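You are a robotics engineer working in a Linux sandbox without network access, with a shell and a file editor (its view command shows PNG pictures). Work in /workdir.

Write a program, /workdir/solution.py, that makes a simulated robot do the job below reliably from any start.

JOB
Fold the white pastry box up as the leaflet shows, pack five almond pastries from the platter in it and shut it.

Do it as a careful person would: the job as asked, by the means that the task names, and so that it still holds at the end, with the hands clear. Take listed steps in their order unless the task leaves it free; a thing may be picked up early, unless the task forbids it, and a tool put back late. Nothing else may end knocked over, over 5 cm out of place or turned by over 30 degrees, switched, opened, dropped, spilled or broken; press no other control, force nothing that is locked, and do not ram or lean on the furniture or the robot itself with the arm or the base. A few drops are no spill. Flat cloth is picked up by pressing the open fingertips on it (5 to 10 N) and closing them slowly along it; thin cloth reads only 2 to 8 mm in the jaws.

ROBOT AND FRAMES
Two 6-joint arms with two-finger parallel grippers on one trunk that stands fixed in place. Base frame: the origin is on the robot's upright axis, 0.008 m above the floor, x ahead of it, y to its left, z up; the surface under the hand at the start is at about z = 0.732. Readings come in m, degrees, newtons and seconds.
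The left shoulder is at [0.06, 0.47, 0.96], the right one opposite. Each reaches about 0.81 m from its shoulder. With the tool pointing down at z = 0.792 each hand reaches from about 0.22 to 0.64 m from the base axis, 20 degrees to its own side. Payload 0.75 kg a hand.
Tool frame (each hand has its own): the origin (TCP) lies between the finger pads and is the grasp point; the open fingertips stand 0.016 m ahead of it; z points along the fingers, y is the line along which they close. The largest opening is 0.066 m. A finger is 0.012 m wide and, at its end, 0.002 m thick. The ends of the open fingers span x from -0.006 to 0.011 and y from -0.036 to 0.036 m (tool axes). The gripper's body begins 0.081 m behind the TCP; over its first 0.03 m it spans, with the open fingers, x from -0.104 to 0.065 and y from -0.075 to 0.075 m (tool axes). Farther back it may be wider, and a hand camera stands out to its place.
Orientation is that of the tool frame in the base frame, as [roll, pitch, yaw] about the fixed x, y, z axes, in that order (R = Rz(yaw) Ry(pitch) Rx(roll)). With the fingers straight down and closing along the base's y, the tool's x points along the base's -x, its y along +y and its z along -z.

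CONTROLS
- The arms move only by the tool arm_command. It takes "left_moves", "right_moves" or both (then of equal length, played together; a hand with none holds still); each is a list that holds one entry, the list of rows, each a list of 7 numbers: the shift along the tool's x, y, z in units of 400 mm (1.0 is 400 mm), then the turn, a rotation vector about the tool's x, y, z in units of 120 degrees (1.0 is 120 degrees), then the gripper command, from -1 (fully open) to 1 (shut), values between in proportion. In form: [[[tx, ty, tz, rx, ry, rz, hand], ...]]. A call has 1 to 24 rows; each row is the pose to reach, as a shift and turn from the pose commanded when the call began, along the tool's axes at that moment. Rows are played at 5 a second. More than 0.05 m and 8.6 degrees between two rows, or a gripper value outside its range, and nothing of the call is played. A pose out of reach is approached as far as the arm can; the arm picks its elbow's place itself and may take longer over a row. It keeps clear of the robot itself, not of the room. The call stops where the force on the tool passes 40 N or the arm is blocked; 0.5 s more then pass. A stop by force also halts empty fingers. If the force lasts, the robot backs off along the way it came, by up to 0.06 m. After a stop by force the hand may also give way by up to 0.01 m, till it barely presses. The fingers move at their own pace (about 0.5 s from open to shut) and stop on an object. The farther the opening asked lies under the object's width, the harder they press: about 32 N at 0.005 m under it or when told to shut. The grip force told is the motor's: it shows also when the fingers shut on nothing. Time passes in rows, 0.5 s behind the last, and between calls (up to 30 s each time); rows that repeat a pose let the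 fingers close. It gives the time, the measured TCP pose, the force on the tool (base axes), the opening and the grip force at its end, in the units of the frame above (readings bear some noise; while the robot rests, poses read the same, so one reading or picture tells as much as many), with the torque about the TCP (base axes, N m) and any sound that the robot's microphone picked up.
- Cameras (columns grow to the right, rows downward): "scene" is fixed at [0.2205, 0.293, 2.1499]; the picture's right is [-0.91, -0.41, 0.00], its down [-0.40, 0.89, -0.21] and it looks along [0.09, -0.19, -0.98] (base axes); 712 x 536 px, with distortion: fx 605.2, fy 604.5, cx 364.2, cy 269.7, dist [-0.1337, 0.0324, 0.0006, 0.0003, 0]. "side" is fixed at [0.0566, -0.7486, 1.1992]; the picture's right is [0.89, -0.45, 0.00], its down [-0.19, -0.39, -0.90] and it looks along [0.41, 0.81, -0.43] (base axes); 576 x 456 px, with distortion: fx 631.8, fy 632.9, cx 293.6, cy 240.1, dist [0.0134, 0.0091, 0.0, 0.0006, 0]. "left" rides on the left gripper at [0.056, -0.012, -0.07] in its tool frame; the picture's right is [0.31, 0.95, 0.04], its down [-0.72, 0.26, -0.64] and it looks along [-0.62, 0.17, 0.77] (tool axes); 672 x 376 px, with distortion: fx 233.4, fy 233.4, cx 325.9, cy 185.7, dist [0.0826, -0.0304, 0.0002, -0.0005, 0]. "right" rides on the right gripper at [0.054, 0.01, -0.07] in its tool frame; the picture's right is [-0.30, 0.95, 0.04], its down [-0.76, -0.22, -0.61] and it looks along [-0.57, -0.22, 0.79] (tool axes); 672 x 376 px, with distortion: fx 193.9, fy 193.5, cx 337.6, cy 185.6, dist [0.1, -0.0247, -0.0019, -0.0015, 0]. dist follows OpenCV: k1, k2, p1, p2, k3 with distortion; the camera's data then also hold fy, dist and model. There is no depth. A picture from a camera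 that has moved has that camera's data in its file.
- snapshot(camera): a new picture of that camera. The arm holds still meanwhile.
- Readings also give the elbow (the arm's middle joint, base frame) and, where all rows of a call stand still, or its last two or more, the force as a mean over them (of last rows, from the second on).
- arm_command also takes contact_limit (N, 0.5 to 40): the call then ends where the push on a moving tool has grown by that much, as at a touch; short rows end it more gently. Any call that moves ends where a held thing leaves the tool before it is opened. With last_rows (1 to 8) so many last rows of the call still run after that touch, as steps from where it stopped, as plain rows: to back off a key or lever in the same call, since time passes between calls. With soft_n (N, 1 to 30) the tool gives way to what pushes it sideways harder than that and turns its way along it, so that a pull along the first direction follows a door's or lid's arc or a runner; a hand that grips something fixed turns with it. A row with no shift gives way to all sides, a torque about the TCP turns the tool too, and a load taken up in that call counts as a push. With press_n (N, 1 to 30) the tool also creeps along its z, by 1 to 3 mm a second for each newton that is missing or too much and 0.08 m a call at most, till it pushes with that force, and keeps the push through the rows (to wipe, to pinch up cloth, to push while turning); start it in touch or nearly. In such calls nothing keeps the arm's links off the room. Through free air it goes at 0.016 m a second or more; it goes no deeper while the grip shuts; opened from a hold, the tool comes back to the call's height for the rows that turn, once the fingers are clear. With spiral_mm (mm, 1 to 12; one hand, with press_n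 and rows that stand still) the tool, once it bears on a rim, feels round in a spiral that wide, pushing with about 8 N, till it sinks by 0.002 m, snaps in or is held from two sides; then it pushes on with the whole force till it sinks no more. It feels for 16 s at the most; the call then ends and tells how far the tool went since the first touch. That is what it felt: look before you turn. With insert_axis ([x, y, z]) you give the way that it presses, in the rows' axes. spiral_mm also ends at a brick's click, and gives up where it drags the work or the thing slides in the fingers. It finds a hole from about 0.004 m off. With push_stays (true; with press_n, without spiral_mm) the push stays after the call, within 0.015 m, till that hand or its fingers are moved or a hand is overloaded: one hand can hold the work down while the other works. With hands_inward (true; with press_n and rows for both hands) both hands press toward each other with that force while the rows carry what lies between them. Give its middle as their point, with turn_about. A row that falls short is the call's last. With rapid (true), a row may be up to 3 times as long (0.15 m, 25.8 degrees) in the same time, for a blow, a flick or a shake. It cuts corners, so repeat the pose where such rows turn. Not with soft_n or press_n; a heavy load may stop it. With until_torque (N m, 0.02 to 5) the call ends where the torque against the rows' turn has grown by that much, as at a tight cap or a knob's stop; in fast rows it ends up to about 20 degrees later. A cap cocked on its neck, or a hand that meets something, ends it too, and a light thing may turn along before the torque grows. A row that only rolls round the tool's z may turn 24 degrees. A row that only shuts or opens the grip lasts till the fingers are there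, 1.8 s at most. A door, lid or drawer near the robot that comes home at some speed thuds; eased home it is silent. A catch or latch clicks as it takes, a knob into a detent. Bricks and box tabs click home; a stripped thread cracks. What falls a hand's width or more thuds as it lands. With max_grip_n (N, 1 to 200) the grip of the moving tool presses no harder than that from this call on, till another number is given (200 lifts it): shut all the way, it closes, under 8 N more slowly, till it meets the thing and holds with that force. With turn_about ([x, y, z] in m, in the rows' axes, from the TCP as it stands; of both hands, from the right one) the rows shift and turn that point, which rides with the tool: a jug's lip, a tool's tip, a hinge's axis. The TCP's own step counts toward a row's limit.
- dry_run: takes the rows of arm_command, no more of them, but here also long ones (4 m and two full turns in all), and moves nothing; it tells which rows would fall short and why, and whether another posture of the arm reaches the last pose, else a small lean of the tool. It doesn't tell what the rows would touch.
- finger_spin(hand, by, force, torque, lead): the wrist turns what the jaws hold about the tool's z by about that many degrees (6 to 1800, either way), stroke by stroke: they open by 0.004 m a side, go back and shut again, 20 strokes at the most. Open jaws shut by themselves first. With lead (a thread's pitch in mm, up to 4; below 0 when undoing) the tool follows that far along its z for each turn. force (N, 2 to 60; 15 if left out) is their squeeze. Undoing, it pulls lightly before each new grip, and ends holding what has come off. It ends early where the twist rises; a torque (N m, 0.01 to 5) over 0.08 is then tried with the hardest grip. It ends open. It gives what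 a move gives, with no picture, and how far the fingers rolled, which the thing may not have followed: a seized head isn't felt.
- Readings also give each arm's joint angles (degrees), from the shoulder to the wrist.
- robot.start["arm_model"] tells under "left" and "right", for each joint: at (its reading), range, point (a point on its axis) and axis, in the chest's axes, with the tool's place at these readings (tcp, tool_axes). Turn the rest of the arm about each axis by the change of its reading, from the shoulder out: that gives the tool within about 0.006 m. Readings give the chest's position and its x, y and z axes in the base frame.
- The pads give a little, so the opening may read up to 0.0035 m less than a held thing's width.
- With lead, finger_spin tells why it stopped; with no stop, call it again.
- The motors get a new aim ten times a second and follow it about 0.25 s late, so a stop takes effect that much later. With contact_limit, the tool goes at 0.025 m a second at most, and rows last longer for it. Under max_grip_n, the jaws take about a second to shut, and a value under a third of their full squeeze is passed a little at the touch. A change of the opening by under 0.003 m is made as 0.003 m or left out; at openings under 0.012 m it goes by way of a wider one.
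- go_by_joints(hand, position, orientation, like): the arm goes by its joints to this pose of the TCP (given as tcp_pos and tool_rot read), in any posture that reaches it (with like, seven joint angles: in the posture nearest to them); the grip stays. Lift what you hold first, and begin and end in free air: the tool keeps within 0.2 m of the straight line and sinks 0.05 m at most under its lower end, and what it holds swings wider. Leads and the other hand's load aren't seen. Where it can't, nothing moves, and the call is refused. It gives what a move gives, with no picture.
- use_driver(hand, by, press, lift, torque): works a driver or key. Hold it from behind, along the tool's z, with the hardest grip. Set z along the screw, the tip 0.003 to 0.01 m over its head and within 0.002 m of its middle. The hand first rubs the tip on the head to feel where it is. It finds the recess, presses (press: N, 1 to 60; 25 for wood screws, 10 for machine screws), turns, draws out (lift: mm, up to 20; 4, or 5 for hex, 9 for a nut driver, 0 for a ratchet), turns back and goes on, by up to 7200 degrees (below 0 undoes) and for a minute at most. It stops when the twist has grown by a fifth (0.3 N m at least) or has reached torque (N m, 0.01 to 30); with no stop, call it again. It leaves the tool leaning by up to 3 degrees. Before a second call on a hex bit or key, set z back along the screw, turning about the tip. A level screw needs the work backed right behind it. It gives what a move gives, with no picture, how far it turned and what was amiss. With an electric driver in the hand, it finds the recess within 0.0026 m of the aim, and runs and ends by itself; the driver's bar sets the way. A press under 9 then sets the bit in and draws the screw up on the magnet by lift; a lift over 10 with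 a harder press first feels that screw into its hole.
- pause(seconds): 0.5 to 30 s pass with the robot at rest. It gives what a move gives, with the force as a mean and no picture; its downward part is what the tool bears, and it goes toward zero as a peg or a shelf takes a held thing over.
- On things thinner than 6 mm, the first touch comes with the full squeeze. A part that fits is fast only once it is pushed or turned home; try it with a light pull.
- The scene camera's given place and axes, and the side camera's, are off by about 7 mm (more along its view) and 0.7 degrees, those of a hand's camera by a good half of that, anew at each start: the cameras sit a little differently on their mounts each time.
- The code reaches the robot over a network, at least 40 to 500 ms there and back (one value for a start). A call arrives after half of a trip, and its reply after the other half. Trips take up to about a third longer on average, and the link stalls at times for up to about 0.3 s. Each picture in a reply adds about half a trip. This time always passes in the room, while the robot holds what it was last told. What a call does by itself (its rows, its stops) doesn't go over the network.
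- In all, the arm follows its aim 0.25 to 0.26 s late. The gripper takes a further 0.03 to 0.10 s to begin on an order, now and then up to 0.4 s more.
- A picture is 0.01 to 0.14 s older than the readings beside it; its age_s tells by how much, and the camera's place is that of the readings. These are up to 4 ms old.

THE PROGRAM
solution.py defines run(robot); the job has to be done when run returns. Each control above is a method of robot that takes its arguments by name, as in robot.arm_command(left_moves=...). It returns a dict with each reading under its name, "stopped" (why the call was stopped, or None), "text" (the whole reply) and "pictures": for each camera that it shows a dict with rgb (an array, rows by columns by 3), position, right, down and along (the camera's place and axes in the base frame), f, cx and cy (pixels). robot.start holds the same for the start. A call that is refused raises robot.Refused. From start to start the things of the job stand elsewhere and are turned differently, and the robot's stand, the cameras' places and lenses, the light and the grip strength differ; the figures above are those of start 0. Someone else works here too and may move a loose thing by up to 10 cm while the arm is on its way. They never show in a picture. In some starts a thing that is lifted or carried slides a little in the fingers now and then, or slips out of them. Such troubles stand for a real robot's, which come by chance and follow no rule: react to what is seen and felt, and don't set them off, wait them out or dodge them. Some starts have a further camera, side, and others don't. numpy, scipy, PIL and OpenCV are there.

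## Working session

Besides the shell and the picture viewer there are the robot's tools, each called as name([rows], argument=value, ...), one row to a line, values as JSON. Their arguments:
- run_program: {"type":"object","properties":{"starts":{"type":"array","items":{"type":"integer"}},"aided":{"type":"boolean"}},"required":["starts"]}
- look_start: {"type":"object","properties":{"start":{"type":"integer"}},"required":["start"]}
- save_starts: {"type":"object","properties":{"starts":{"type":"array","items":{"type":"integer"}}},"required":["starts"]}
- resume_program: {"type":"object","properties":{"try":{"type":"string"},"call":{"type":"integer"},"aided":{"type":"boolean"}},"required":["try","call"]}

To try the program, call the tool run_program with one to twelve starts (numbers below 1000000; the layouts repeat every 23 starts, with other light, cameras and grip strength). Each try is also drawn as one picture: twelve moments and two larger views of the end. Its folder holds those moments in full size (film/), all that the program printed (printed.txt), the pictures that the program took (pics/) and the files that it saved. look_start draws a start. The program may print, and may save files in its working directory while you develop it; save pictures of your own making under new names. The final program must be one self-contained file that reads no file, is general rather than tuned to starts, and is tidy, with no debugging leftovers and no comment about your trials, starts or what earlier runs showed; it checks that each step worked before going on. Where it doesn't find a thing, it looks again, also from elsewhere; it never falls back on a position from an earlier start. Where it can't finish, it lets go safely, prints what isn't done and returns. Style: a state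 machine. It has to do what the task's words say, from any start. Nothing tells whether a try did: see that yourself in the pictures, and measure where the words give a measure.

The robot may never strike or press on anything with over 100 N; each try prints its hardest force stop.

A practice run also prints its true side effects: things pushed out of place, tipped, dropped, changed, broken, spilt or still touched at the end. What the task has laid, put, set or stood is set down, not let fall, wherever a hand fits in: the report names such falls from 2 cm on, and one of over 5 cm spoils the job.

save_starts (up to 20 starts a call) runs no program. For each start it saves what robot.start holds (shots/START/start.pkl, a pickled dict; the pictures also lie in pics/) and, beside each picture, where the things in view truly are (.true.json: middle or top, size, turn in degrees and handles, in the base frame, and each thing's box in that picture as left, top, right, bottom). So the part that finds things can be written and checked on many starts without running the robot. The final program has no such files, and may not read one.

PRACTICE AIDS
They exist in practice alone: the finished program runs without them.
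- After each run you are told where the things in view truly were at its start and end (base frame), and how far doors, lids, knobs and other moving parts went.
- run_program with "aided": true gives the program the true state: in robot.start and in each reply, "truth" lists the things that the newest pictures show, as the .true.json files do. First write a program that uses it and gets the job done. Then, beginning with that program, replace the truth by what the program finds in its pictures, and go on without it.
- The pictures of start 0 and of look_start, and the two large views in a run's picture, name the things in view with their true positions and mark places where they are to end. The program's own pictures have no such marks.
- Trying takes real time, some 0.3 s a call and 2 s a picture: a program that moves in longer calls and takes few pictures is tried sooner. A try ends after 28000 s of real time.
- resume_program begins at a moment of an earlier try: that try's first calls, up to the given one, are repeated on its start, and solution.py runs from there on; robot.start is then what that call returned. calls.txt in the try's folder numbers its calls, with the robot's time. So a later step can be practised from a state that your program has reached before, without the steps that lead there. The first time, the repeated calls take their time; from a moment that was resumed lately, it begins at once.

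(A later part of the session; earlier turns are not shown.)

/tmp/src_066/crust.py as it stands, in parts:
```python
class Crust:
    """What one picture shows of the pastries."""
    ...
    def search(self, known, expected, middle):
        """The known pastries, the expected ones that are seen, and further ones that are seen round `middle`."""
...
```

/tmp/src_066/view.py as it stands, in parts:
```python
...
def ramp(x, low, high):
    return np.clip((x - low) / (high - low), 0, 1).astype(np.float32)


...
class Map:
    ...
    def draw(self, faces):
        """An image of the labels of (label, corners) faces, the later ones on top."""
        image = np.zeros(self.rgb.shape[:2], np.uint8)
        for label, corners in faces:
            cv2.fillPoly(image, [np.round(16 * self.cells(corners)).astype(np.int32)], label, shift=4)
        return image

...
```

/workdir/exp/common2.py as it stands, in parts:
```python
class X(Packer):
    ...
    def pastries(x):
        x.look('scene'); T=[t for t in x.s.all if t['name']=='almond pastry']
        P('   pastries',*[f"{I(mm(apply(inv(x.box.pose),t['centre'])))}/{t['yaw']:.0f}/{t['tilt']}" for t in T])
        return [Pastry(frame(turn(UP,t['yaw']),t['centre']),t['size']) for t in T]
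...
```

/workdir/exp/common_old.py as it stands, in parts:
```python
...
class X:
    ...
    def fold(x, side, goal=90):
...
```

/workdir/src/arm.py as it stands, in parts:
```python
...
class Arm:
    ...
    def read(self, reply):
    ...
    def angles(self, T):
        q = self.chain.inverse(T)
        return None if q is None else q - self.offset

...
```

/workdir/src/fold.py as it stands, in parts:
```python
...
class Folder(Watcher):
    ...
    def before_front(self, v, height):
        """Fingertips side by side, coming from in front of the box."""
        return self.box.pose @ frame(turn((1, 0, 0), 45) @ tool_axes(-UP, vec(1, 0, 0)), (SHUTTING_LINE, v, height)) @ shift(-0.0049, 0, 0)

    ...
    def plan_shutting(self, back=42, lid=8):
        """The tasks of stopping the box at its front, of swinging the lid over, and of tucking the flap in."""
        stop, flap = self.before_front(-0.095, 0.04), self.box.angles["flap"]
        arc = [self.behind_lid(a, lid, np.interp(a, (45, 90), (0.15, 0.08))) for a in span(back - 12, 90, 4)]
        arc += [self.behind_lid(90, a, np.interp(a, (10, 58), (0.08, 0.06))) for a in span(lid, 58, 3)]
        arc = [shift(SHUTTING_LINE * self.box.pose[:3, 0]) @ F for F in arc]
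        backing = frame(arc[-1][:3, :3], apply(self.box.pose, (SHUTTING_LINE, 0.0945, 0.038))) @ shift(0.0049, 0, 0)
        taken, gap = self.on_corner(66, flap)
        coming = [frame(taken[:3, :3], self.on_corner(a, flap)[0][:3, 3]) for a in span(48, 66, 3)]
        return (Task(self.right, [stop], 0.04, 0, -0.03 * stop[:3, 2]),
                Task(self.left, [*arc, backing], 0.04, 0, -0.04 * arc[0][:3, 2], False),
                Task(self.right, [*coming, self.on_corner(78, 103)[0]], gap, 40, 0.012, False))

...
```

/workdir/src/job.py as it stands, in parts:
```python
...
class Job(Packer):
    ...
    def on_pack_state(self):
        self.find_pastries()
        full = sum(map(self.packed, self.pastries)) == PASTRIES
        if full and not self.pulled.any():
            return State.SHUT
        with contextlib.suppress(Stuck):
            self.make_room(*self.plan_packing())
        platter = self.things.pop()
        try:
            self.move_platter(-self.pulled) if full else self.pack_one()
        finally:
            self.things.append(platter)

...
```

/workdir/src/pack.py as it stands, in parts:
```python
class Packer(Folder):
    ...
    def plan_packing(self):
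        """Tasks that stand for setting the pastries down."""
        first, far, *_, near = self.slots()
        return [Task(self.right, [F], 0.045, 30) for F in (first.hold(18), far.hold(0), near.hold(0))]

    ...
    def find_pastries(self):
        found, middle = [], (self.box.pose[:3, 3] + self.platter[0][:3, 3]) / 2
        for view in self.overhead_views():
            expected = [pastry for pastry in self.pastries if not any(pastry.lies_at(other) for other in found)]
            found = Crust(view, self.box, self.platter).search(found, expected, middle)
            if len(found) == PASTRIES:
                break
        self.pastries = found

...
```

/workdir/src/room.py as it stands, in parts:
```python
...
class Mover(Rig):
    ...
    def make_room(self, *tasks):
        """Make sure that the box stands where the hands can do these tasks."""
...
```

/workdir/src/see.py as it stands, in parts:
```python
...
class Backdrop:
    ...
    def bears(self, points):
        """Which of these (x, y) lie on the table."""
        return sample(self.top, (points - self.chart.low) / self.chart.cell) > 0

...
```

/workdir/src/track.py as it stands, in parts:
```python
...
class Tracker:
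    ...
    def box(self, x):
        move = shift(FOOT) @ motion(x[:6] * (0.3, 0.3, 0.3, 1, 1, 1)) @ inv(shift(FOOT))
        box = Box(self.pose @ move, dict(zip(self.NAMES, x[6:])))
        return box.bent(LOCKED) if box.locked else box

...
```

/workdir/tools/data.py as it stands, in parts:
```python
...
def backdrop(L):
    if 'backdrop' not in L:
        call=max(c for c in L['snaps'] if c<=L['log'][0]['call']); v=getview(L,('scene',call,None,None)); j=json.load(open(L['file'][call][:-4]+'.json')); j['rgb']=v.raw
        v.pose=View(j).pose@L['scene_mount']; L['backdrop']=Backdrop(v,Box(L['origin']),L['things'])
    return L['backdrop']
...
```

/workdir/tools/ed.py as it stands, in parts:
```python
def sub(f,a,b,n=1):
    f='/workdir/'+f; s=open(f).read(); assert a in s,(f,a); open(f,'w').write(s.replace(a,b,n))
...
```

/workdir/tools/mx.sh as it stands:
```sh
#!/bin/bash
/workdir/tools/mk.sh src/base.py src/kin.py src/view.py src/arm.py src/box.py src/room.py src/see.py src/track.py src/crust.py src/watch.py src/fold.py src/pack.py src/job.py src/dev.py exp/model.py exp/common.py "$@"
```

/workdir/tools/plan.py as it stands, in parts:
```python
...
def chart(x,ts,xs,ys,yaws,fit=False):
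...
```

```bash
cd /workdir; cut -c1-190 runs/067_start11/out.txt | head -70
```

```text
  9 see m0.027 d1,1,-2 nbe-7 nw+20 ffe+89 B357,59,736 0/1 fw=89 iw=91 lbe=87 lfe=90 ls=91 rs=55 wt=88
 14 pastries 1 -23,-21(-1,0/1) 23,-22(0,0/1) 270,-90(2,4/1) 67,-10(0,-1/2) -3,60(-1,-1/-1)
 14 t1673 >> move_platter
 17 rim r24,-292,2 e-1,-1,0 F1,0,6 g36/0  
 18 pinched r24,-292,2 e0,-1,0 F4,2,10 g4/27  
 19 slid r-6,-313,2 e2,1,0 F10,8,-2 g4/27 B345,49,736 -6/1 
 27 see m0.021 d1,2,-2 nbe-7 ffe+90 B345,50,736 -5/1 
 32 pastries 1 -24,-21(-1,-1/1) 22,-22(1,0/0) 66,-9(-1,0/2) -4,59(-1,-1/1) 263,-80(-1,3/2)
 32 t1716 >> move_platter
 35 rim r35,-301,2 e-1,-1,0 F0,-1,6 g36/0  
 36 pinched r36,-301,2 e-1,0,0 F0,-1,7 g4/26 B346,50,736 -5/1 
 37 slid r7,-325,2 e0,1,0 F10,8,-5 g4/27 B333,40,736 -11/1 
 45 see m0.015 d0,2,-2 nbe-5 ffe+90  
 50 pastries 1 -24,-22(-1,0/1) 23,-23(0,-1/2) 66,-6(-2,-1/1) -3,58(-1,-1/-0) 253,-65(1,3/2)
 50 t1761 >> drag 349,46/-10 
 55 dragged l12,56,4 e0,0,3 F-14,11,15 g60/0 B349,43,736 -7/1 rbe=-4
 63 see m0.015 d1,3,-1 nbe-5 ffe+89 B349,43,736 -8/2 bw=2
 68 pastries 1 -28,-22(-1,1/1) 20,-24(0,2/1) 65,-10(0,-1/1) -5,57(-1,-2/1) 232,-86(1,3/2)
 73 slot 4 right gap 0.046 tilt [-26. -10.]  
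 73 t1811 >> move_pastry
 73 hover 1 -28,-22(-1,1/1) 20,-24(0,2/1) 65,-10(0,-1/1) -5,57(-1,-2/1) 231,-84(3,3/2)
 76 at r229,-86,15 e-1,-1,0 F-13,-12,4 g47/0  
 77 grip r231,-83,15 e0,1,2 F-17,-13,6 g26/3  
 80 carried r-65,-21,69 e1,-1,-1 F-4,-8,1 g27/3  
 82 down r-68,-20,16 e-2,0,-1 F2,3,3 g27/6 B350,44,736 -7/1 
 92 see m0.016 d1,3,-2 ffe+89 B350,44,736 -7/2 
 97 pastries 1 -28,-19(0,1/3) 22,-23(-1,0/0) 64,-11(1,-1/1) -5,58(-1,-1/1) -68,-14(1,0/-2)
 97 t1860 >> move_platter
100 rim r12,-318,2 e-3,-3,0 F-3,-4,7 g36/0  
101 pinched r12,-317,2 e-3,-3,0 F-4,-2,4 g4/27  
102 slid r72,-263,2 e-3,-3,-1 F-11,-9,7 g4/27 B382,65,736 6/2 
110 see m0.058 d0,2,-2 nbe-5 nw+5 ffe+90 B382,66,736 6/2 
115 pastries 1 -62,-16(2,5/-10) -26,-29(-10,1/0) 23,-28(-6,0/1) -5,58(-2,-1/-2) 66,-10(0,-1/0)
115 t1905 >> shut_lid
While shutting the box: there is no room for the hands
123 see m0.015 d1,2,-2 nbe-7 ffe+90  
123 t1946 >> shut_lid
While shutting the box: there is no room for the hands
127 see m0.014 d0,1,-2 nbe-6 ffe+90  
127 t1974 >> shut_lid
While shutting the box: there is no room for the hands
131 see m0.014 d0,1,-1 nbe-5 ffe+90  
131 t2002 >> shut_lid
While shutting the box: there is no room for the hands
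135 see m0.015 d0,1,-1 nbe-5 ffe+90  
135 t2029 >> shut_lid
While shutting the box: there is no room for the hands
139 see m0.015 d0,1,-1 ffe+90  
139 t2056 >> shut_lid
While shutting the box: there is no room for the hands
143 see m0.015 d0,1,-1 ffe+90  
143 t2089 >> shut_lid
While shutting the box: there is no room for the hands
147 see m0.015 d0,1,-1 nbe-5 ffe+90  
147 t2121 >> shut_lid
While shutting the box: there is no room for the hands
151 see m0.016 d0,1,-2 nbe-7 ffe+90  
151 t2151 >> shut_lid
While shutting the box: there is no room for the hands
155 see m0.014 d0,1,-2 nbe-8 ffe+90  
155 t2181 >> shut_lid
While shutting the box: there is no room for the hands
159 see m0.014 d0,1,-2 nbe-8 ffe+90  
159 t2210 >> shut_lid
While shutting the box: there is no room for the hands
163 see m0.014 d0,1,-2 nbe-8 ffe+90  
163 t2238 >> shut_lid
While shutting the box: there is no room for the hands
168 see m0.014 d0,1,-2 nbe-7 ffe+90  
168 t2269 >> shut_lid
```

```bash
cd /workdir; cut -c1-190 runs/068_start2/out.txt | head -40; wc -l runs/068_start2/out.txt
```

```text
  7 see m0.071 d2,5,-30 ns-6 fs+5 B356,197,741 -1/0 fw=89 iw=87 lbe=89 lfe=90 ls=90 rfe=90 rs=90 wt=92
 15 pastries 2 -28,-231(-3,1/1) 49,-476(-1,-4/-1) -1,67(-1,-1/0) 241,-14 79,-106(-6,-2/7T32)
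 15 t1501 >> drag 370,71/4 near side
   ! 17 stopped (left hand): the arm was blocked (hand on something outside); the commanded pose is now the measured one
While packing the pastries: stopped (left hand): the arm was blocked (hand on something outside); the commanded pose is now the measured one
 23 see m0.099 d0,78,251 ns-7 fs+5 lid+15 fbe-82 flap-55 fw+5 B289,-87,750 1/5 bw=18 llw=92 ls=92 l=13 lf=53 rbe=89 rlw=92
While packing the pastries: the box doesn't look as it should
 35 see m0.026 d3,8,-1 ns-15 nbe-5  
 46 pastries 3 103,-230(-2,-4/-1) -4,58(1,-1/3T5) 29,-151(-8,-7/3T149) 322,205 101,16
 46 t1574 >> drag 335,-94/9 far side
 53 towed l145,45,30 e-1,1,-2 F-8,8,6 g2/23 B332,-94,752 7/6 bw=16
 61 see m0.015 d1,6,1 ns-13 B332,-94,752 7/7 
 72 pastries 3 49,-225(-2,-4/0) -26,60(-21,-1/-2T7) 294,199
 79 slot 0 left gap 0.051 tilt [0. 0.]  
 79 t1642 >> move_pastry
 79 hover 1 49,-225(-2,-4/0) -11,59(-6,0/2T7) 294,199
 82 at l-11,59,9 e1,0,3 F-2,3,9 g49/0 B332,-94,751 7/6 
 83 grip l-11,58,8 e0,-2,2 F-8,14,6 g31/2 B332,-93,750 7/6 
 85 carried l1,59,69 e1,1,-1 F-10,18,0 g30/2 B332,-93,751 7/6 
 87 down l1,59,8 e1,1,3 F-9,16,10 g29/3 B332,-93,750 7/6 
 95 see m0.015 d1,6,0 ns-12 B332,-95,751 6/6 bw=14 l=12
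106 pastries 3 53,-224(-2,-3/0) 8,62(2,0/2T6) 288,188 298,-156 163,147
113 slot 1 left gap 0.051 tilt [-10. -10.]  
113 t1708 >> move_pastry
113 hover 1 53,-224(-2,-3/0) 8,62(2,0/2T6) 296,202 298,-156 163,147
116 at l298,201,10 e2,0,-1 F-6,2,4 g50/0  
117 grip l298,201,9 e2,0,0 F-16,6,4 g0/11  
While packing the pastries: the pastry is not between the fingers
125 see m0.015 d1,6,0 ns-13  
136 pastries 3 53,-224(-2,-3/0) 8,62(2,0/2T6) 285,188 283,21 302,-157
143 slot 1 left gap 0.051 tilt [-10. -10.]  
143 t1770 >> move_pastry
143 hover 1 53,-224(-2,-3/0) 8,62(2,0/2T6) 294,200 283,21 302,-157
146 at l296,201,10 e1,1,-1 F-15,6,4 g50/0  
147 grip l298,200,10 e3,0,1 F-7,3,4 g0/11  
While packing the pastries: the pastry is not between the fingers
155 see m0.013 d1,6,0 ns-13  
166 pastries 3 53,-224(-2,-3/0) 8,62(2,0/2T6) 286,187
173 slot 1 left gap 0.051 tilt [-10. -10.]  
173 t1834 >> move_pastry
160 runs/068_start2/out.txt
```

```bash
cd /workdir; cat src/crust.py; cat tools/pv.py; python3 tools/pv.py 068_2:106:0 068_2:106:1 068_2:106:2 068_2:113
```

```text
class Crust:
    """What one picture shows of the pastries."""

    def __init__(self, view, box, platter):
        self.view, self.platter = view, platter
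        self.faces, self.level = box.drawing(view.pose[:3, 3]), box.pose[2, 3] + 0.002 + Pastry.HEIGHT / 2
        charts = [Map(view, pose, 0.012 - half, half - 0.012, 0.003) for pose, half in (platter, (box.pose, vec(0.1, 0.08)))]
        hues = [np.r_[0, self.hue(chart)[chart.bright > 0.22]] for chart in charts]
        self.tints = [np.clip(np.percentile(hue, 25), -0.5, 0.6) for hue in hues]
        self.full = np.clip(max(np.percentile(hue, 97) for hue in hues), 0.9, 1.6)

    @staticmethod
    def hue(chart):
        return chart.tan / np.clip(chart.bright, 0.55, 1)

    def evidence(self, chart, others):
        """1 on a pastry's crust and sugar, -1 on what lies under one, and about 0 where one could be hidden."""
        labels, foreign = chart.draw(self.faces), ramp(self.view.palette.foreign(chart.rgb), 0.06, 0.14)
        on_platter = beyond(*np.moveaxis(chart.onto(self.platter[0]), -1, 0), self.platter[1]) < 0
        covered = ndimage.binary_erosion((labels > 0) | on_platter, iterations=int(0.007 / chart.cell), border_value=1)
        tint, size = np.where(on_platter, *self.tints), int(0.024 / chart.cell)
        crust = ramp((self.hue(chart) - tint) / (self.full - tint), 0.2, 0.5) * np.maximum(covered, foreign * self.view.backdrop.bears(chart.points[..., :2]))
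        light = ndimage.uniform_filter(crust * chart.bright, size) / (ndimage.uniform_filter(crust, size) + 0.01)
        found = np.maximum(crust, ndimage.grey_closing(crust, size) * ramp(chart.bright - light, -0.12, 0))
        evidence = found - (1 - found) * (labels < 2) * ramp(chart.bright, 0.15, 0.3)
        return np.where(self.cover(chart, *others), np.float32(-0.1), evidence)

    def cover(self, chart, *pastries):
        image = np.zeros(chart.tan.shape, np.float32)
        for pastry in pastries:
            cv2.fillConvexPoly(image, cv2.convexHull(np.round(16 * chart.cells(pastry.skin())).astype(np.int32)), 1, shift=4)
        return image

    def fit(self, pastry, others, reach):
        """The pastry moved by up to `reach` to where it is seen, and how fully it is seen there."""
        pose = frame(tool_axes(UP, pastry.pose[:3, 1]), (*pastry.pose[:2, 3], self.level))
        chart = Map(self.view, pose, (-0.085, -0.055), (0.085, 0.055), 0.001)
        evidence, options = self.evidence(chart, others), []
        for yaw in range(-9, 10):
            turned = pose @ frame(turn(UP, yaw))
            stencil = cv2.blur(self.cover(chart, Pastry(turned)), (13, 5))
            score, move = chart.match(evidence, stencil, reach)
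            options.append((Pastry(move @ turned), (score - abs(yaw)) / stencil.sum()))
        return max(options, key=lambda option: option[1])

    def refit(self, pastries, others=()):
        """These pastries, each where it is seen if it is, and whether it is."""
        pastries, seen = list(pastries), [False] * len(pastries)
        for reach, k in itertools.product((0.01, 0.005), range(len(pastries))):
            pastry, share = self.fit(pastries[k], [*others, *pastries[:k], *pastries[k + 1:]], reach)
            seen[k] = share > 0.45
            pastries[k] = pastry if seen[k] else pastries[k]
        return pastries, seen

    def search(self, known, expected, middle):
        """The known pastries, the expected ones that are seen, and further ones that are seen round `middle`."""
        pastries = known + list(itertools.compress(*self.refit(expected, known)))
        chart = Map(self.view, shift(*middle[:2], self.level), (-0.27, -0.33), (0.27, 0.33), 0.0025)
        while len(pastries) < PASTRIES:
            score, pose = chart.find(self.evidence(chart, pastries), contrast(Pastry.HALF, 0.008, 1, 0.007, 0.5), 0.07, range(0, 180, 5))
            pastry, share = self.fit(Pastry(pose), pastries, 0.004)
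            if score < 0.75 or share < 0.6:
                break
            pastries.append(pastry)
        return pastries[:PASTRIES]
"""pv.py RUN_K:CALL[:view] ... : views of the packing looks, found (green) and true (red) pastries -> /tmp/m.png"""
exec(open('/workdir/tools/data.py').read())
ims=[]
for a in sys.argv[1:]:
    r,c,*k=a.split(':'); L=load(r.replace('_','_start')); e=[e for e in L['log'] if e['call']<=int(c) and e['kind'] in('pastries','hover','carried')][-1]
    vs=e['views'] if not k else [e['views'][int(k[0])]]
    for v in vs:
        w=getview(L,v); im=w.raw[...,::-1].copy(); s=1; o=np.zeros(2)
        if v[0]=='scene': m=w.pixels(((e['platter'][0]+e['fit'][0])/2)[None,:3,3])[0].astype(int); o=np.maximum(0,m-(110,125)); s=1.5; im=cv2.resize(im[o[1]:o[1]+250,o[0]:o[0]+220],None,fx=s,fy=s)
        T=[Pastry(inv(L['bias'])@frame(turn(UP,t['yaw']),t['centre'])) for t in v[3] if t['name']=='almond pastry']
        for ps,col in ((T,(0,0,255)),([Pastry(p) for p in e['pastries']],(0,255,0))):
            for p in ps: cv2.polylines(im,[cv2.convexHull(((w.pixels(p.skin())-o+.5)*s).astype(np.int32))],True,col,1)
        ims.append(im)
rows=[[]]
for im in ims:
    if sum(i.shape[1] for i in rows[-1])+im.shape[1]>1400: rows.append([])
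    rows[-1].append(im)
grid(rows)
```

View /tmp/m.png

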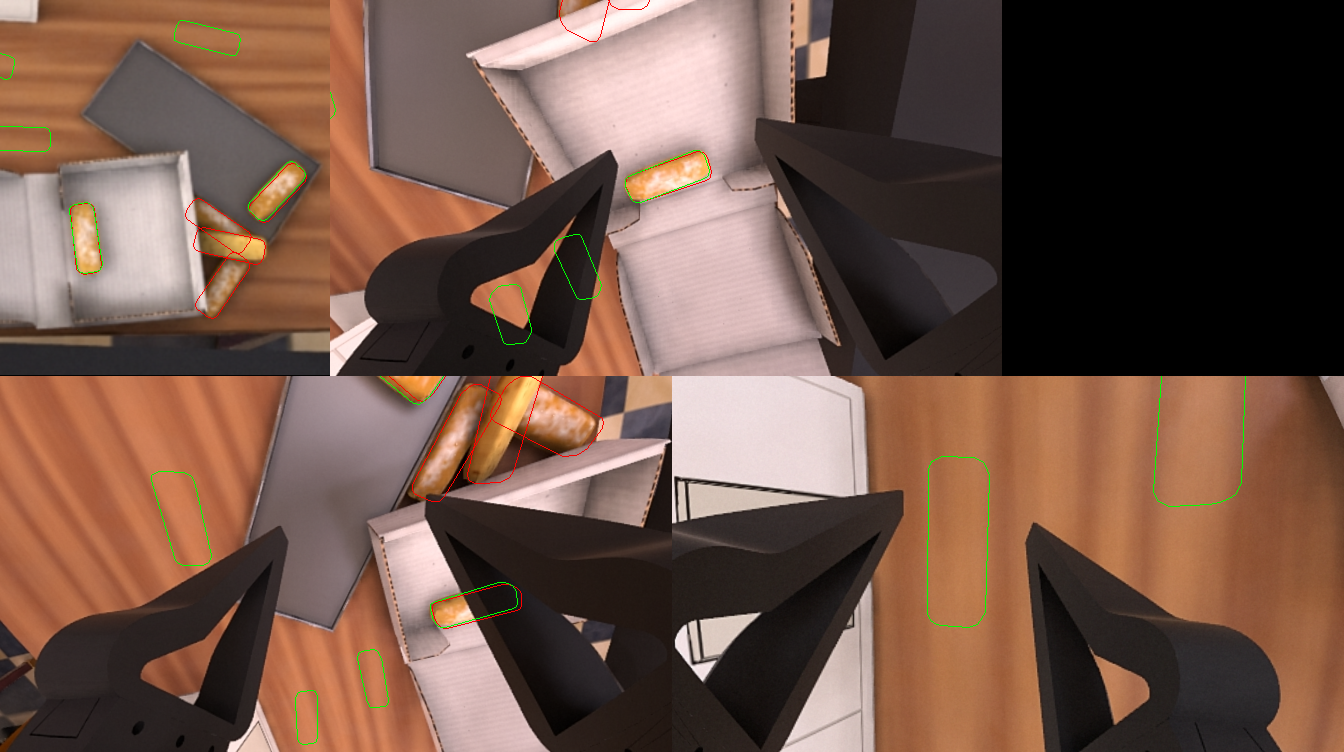

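```bash
cd /workdir; cat > /tmp/e.py <<'E'
exec(open('/workdir/tools/ed.py').read())
sub('src/crust.py','''    """What one picture shows of the pastries."""

    def __init__(self, view, box, platter):
        self.view, self.platter = view, platter
''','''    """What one picture shows of the pastries: in the box, on the platter and, with `on_wood`, on the bare table."""

    def __init__(self, view, box, platter, on_wood=True):
        self.view, self.platter, self.on_wood = view, platter, on_wood
''')
sub('src/crust.py','''        labels, foreign = chart.draw(self.faces), ramp(self.view.palette.foreign(chart.rgb), 0.06, 0.14)
''','''        labels, on_table = chart.draw(self.faces), self.view.backdrop.bears(chart.points[..., :2])
        foreign = ramp(self.view.palette.foreign(chart.rgb), 0.06, 0.14) * (on_table & self.on_wood)
''')
sub('src/crust.py','np.maximum(covered, foreign * self.view.backdrop.bears(chart.points[..., :2]))','np.maximum(covered, foreign)')
sub('src/pack.py','Crust(view, self.box, self.platter).search(','Crust(view, self.box, self.platter, on_wood=view.posture is None).search(')
sub('src/fold.py','self.before_front(-0.095, 0.04), self.box.angles["flap"]','self.before_front(-0.095, 0.04), np.clip(self.box.angles["flap"], 35, 62)')
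sub('src/job.py','''        with contextlib.suppress(Stuck):
            self.make_room(*self.plan_packing())
''','''        if not full:
            with contextlib.suppress(Stuck):
                self.make_room(*self.plan_packing())
''')
E
python3 /tmp/e.py; cat tools/mockall.sh; time tools/mockall.sh 11 2 2>&1 | tail -12 | cut -c1-600
```

```text
#!/bin/bash
cd /workdir; echo ${@:-0 1 2 3 4 5 6 7 8 9 10 11} | tr ' ' '\n' | OMP_NUM_THREADS=1 xargs -P2 -I{} sh -c 'python3 tools/mock.py {} > /tmp/mock{}.txt 2>&1'
for i in ${@:-0 1 2 3 4 5 6 7 8 9 10 11}; do echo "$i: $(cut -c9-12 /tmp/mock$i.txt) d$(grep -c drag /tmp/mock$i/out.txt) $(grep slot /tmp/mock$i/out.txt | awk '{printf "%s%s",$3,substr($4,1,1)}' | sed s/0r1r2r3r4r//) $(grep -v present /tmp/mock$i/out.txt | grep -B1 -E '^(While|Not|[A-Za-z]*Error)' | grep -v '^--' | sed -E 's/^ *[0-9]+ (t[0-9]+ >> )?//; s/While [a-z ]*:/!/; s/Not done.*/NOT DONE/; s/ [0-9]+,.*//' | sort | uniq -c | sed -E 's/^ +//' | tr '\n' ';' | cut -c1-300)"; done
11: 717  d9 0r1r2r3r 19 ! the platter's rim is not between the fingers;1 NOT DONE;19 move_platter;
2: 473  d7  
real	1m9.644s
user	1m53.313s
sys	0m0.164s
```

```bash
cd /workdir; tools/mx.sh exp/all.py; cp -r src /tmp/src_069; cat exp/all.py; tail -5 exp/common.py
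```

```text
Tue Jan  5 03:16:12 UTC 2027
def main(x): x.run()

def run(robot):
    global AIDED; AIDED = 'truth' in robot.start
    try: x = X(robot); x.mock and setattr(robot, "x", x); main(x)
    except Exception: P(traceback.format_exc()[-900:])
```

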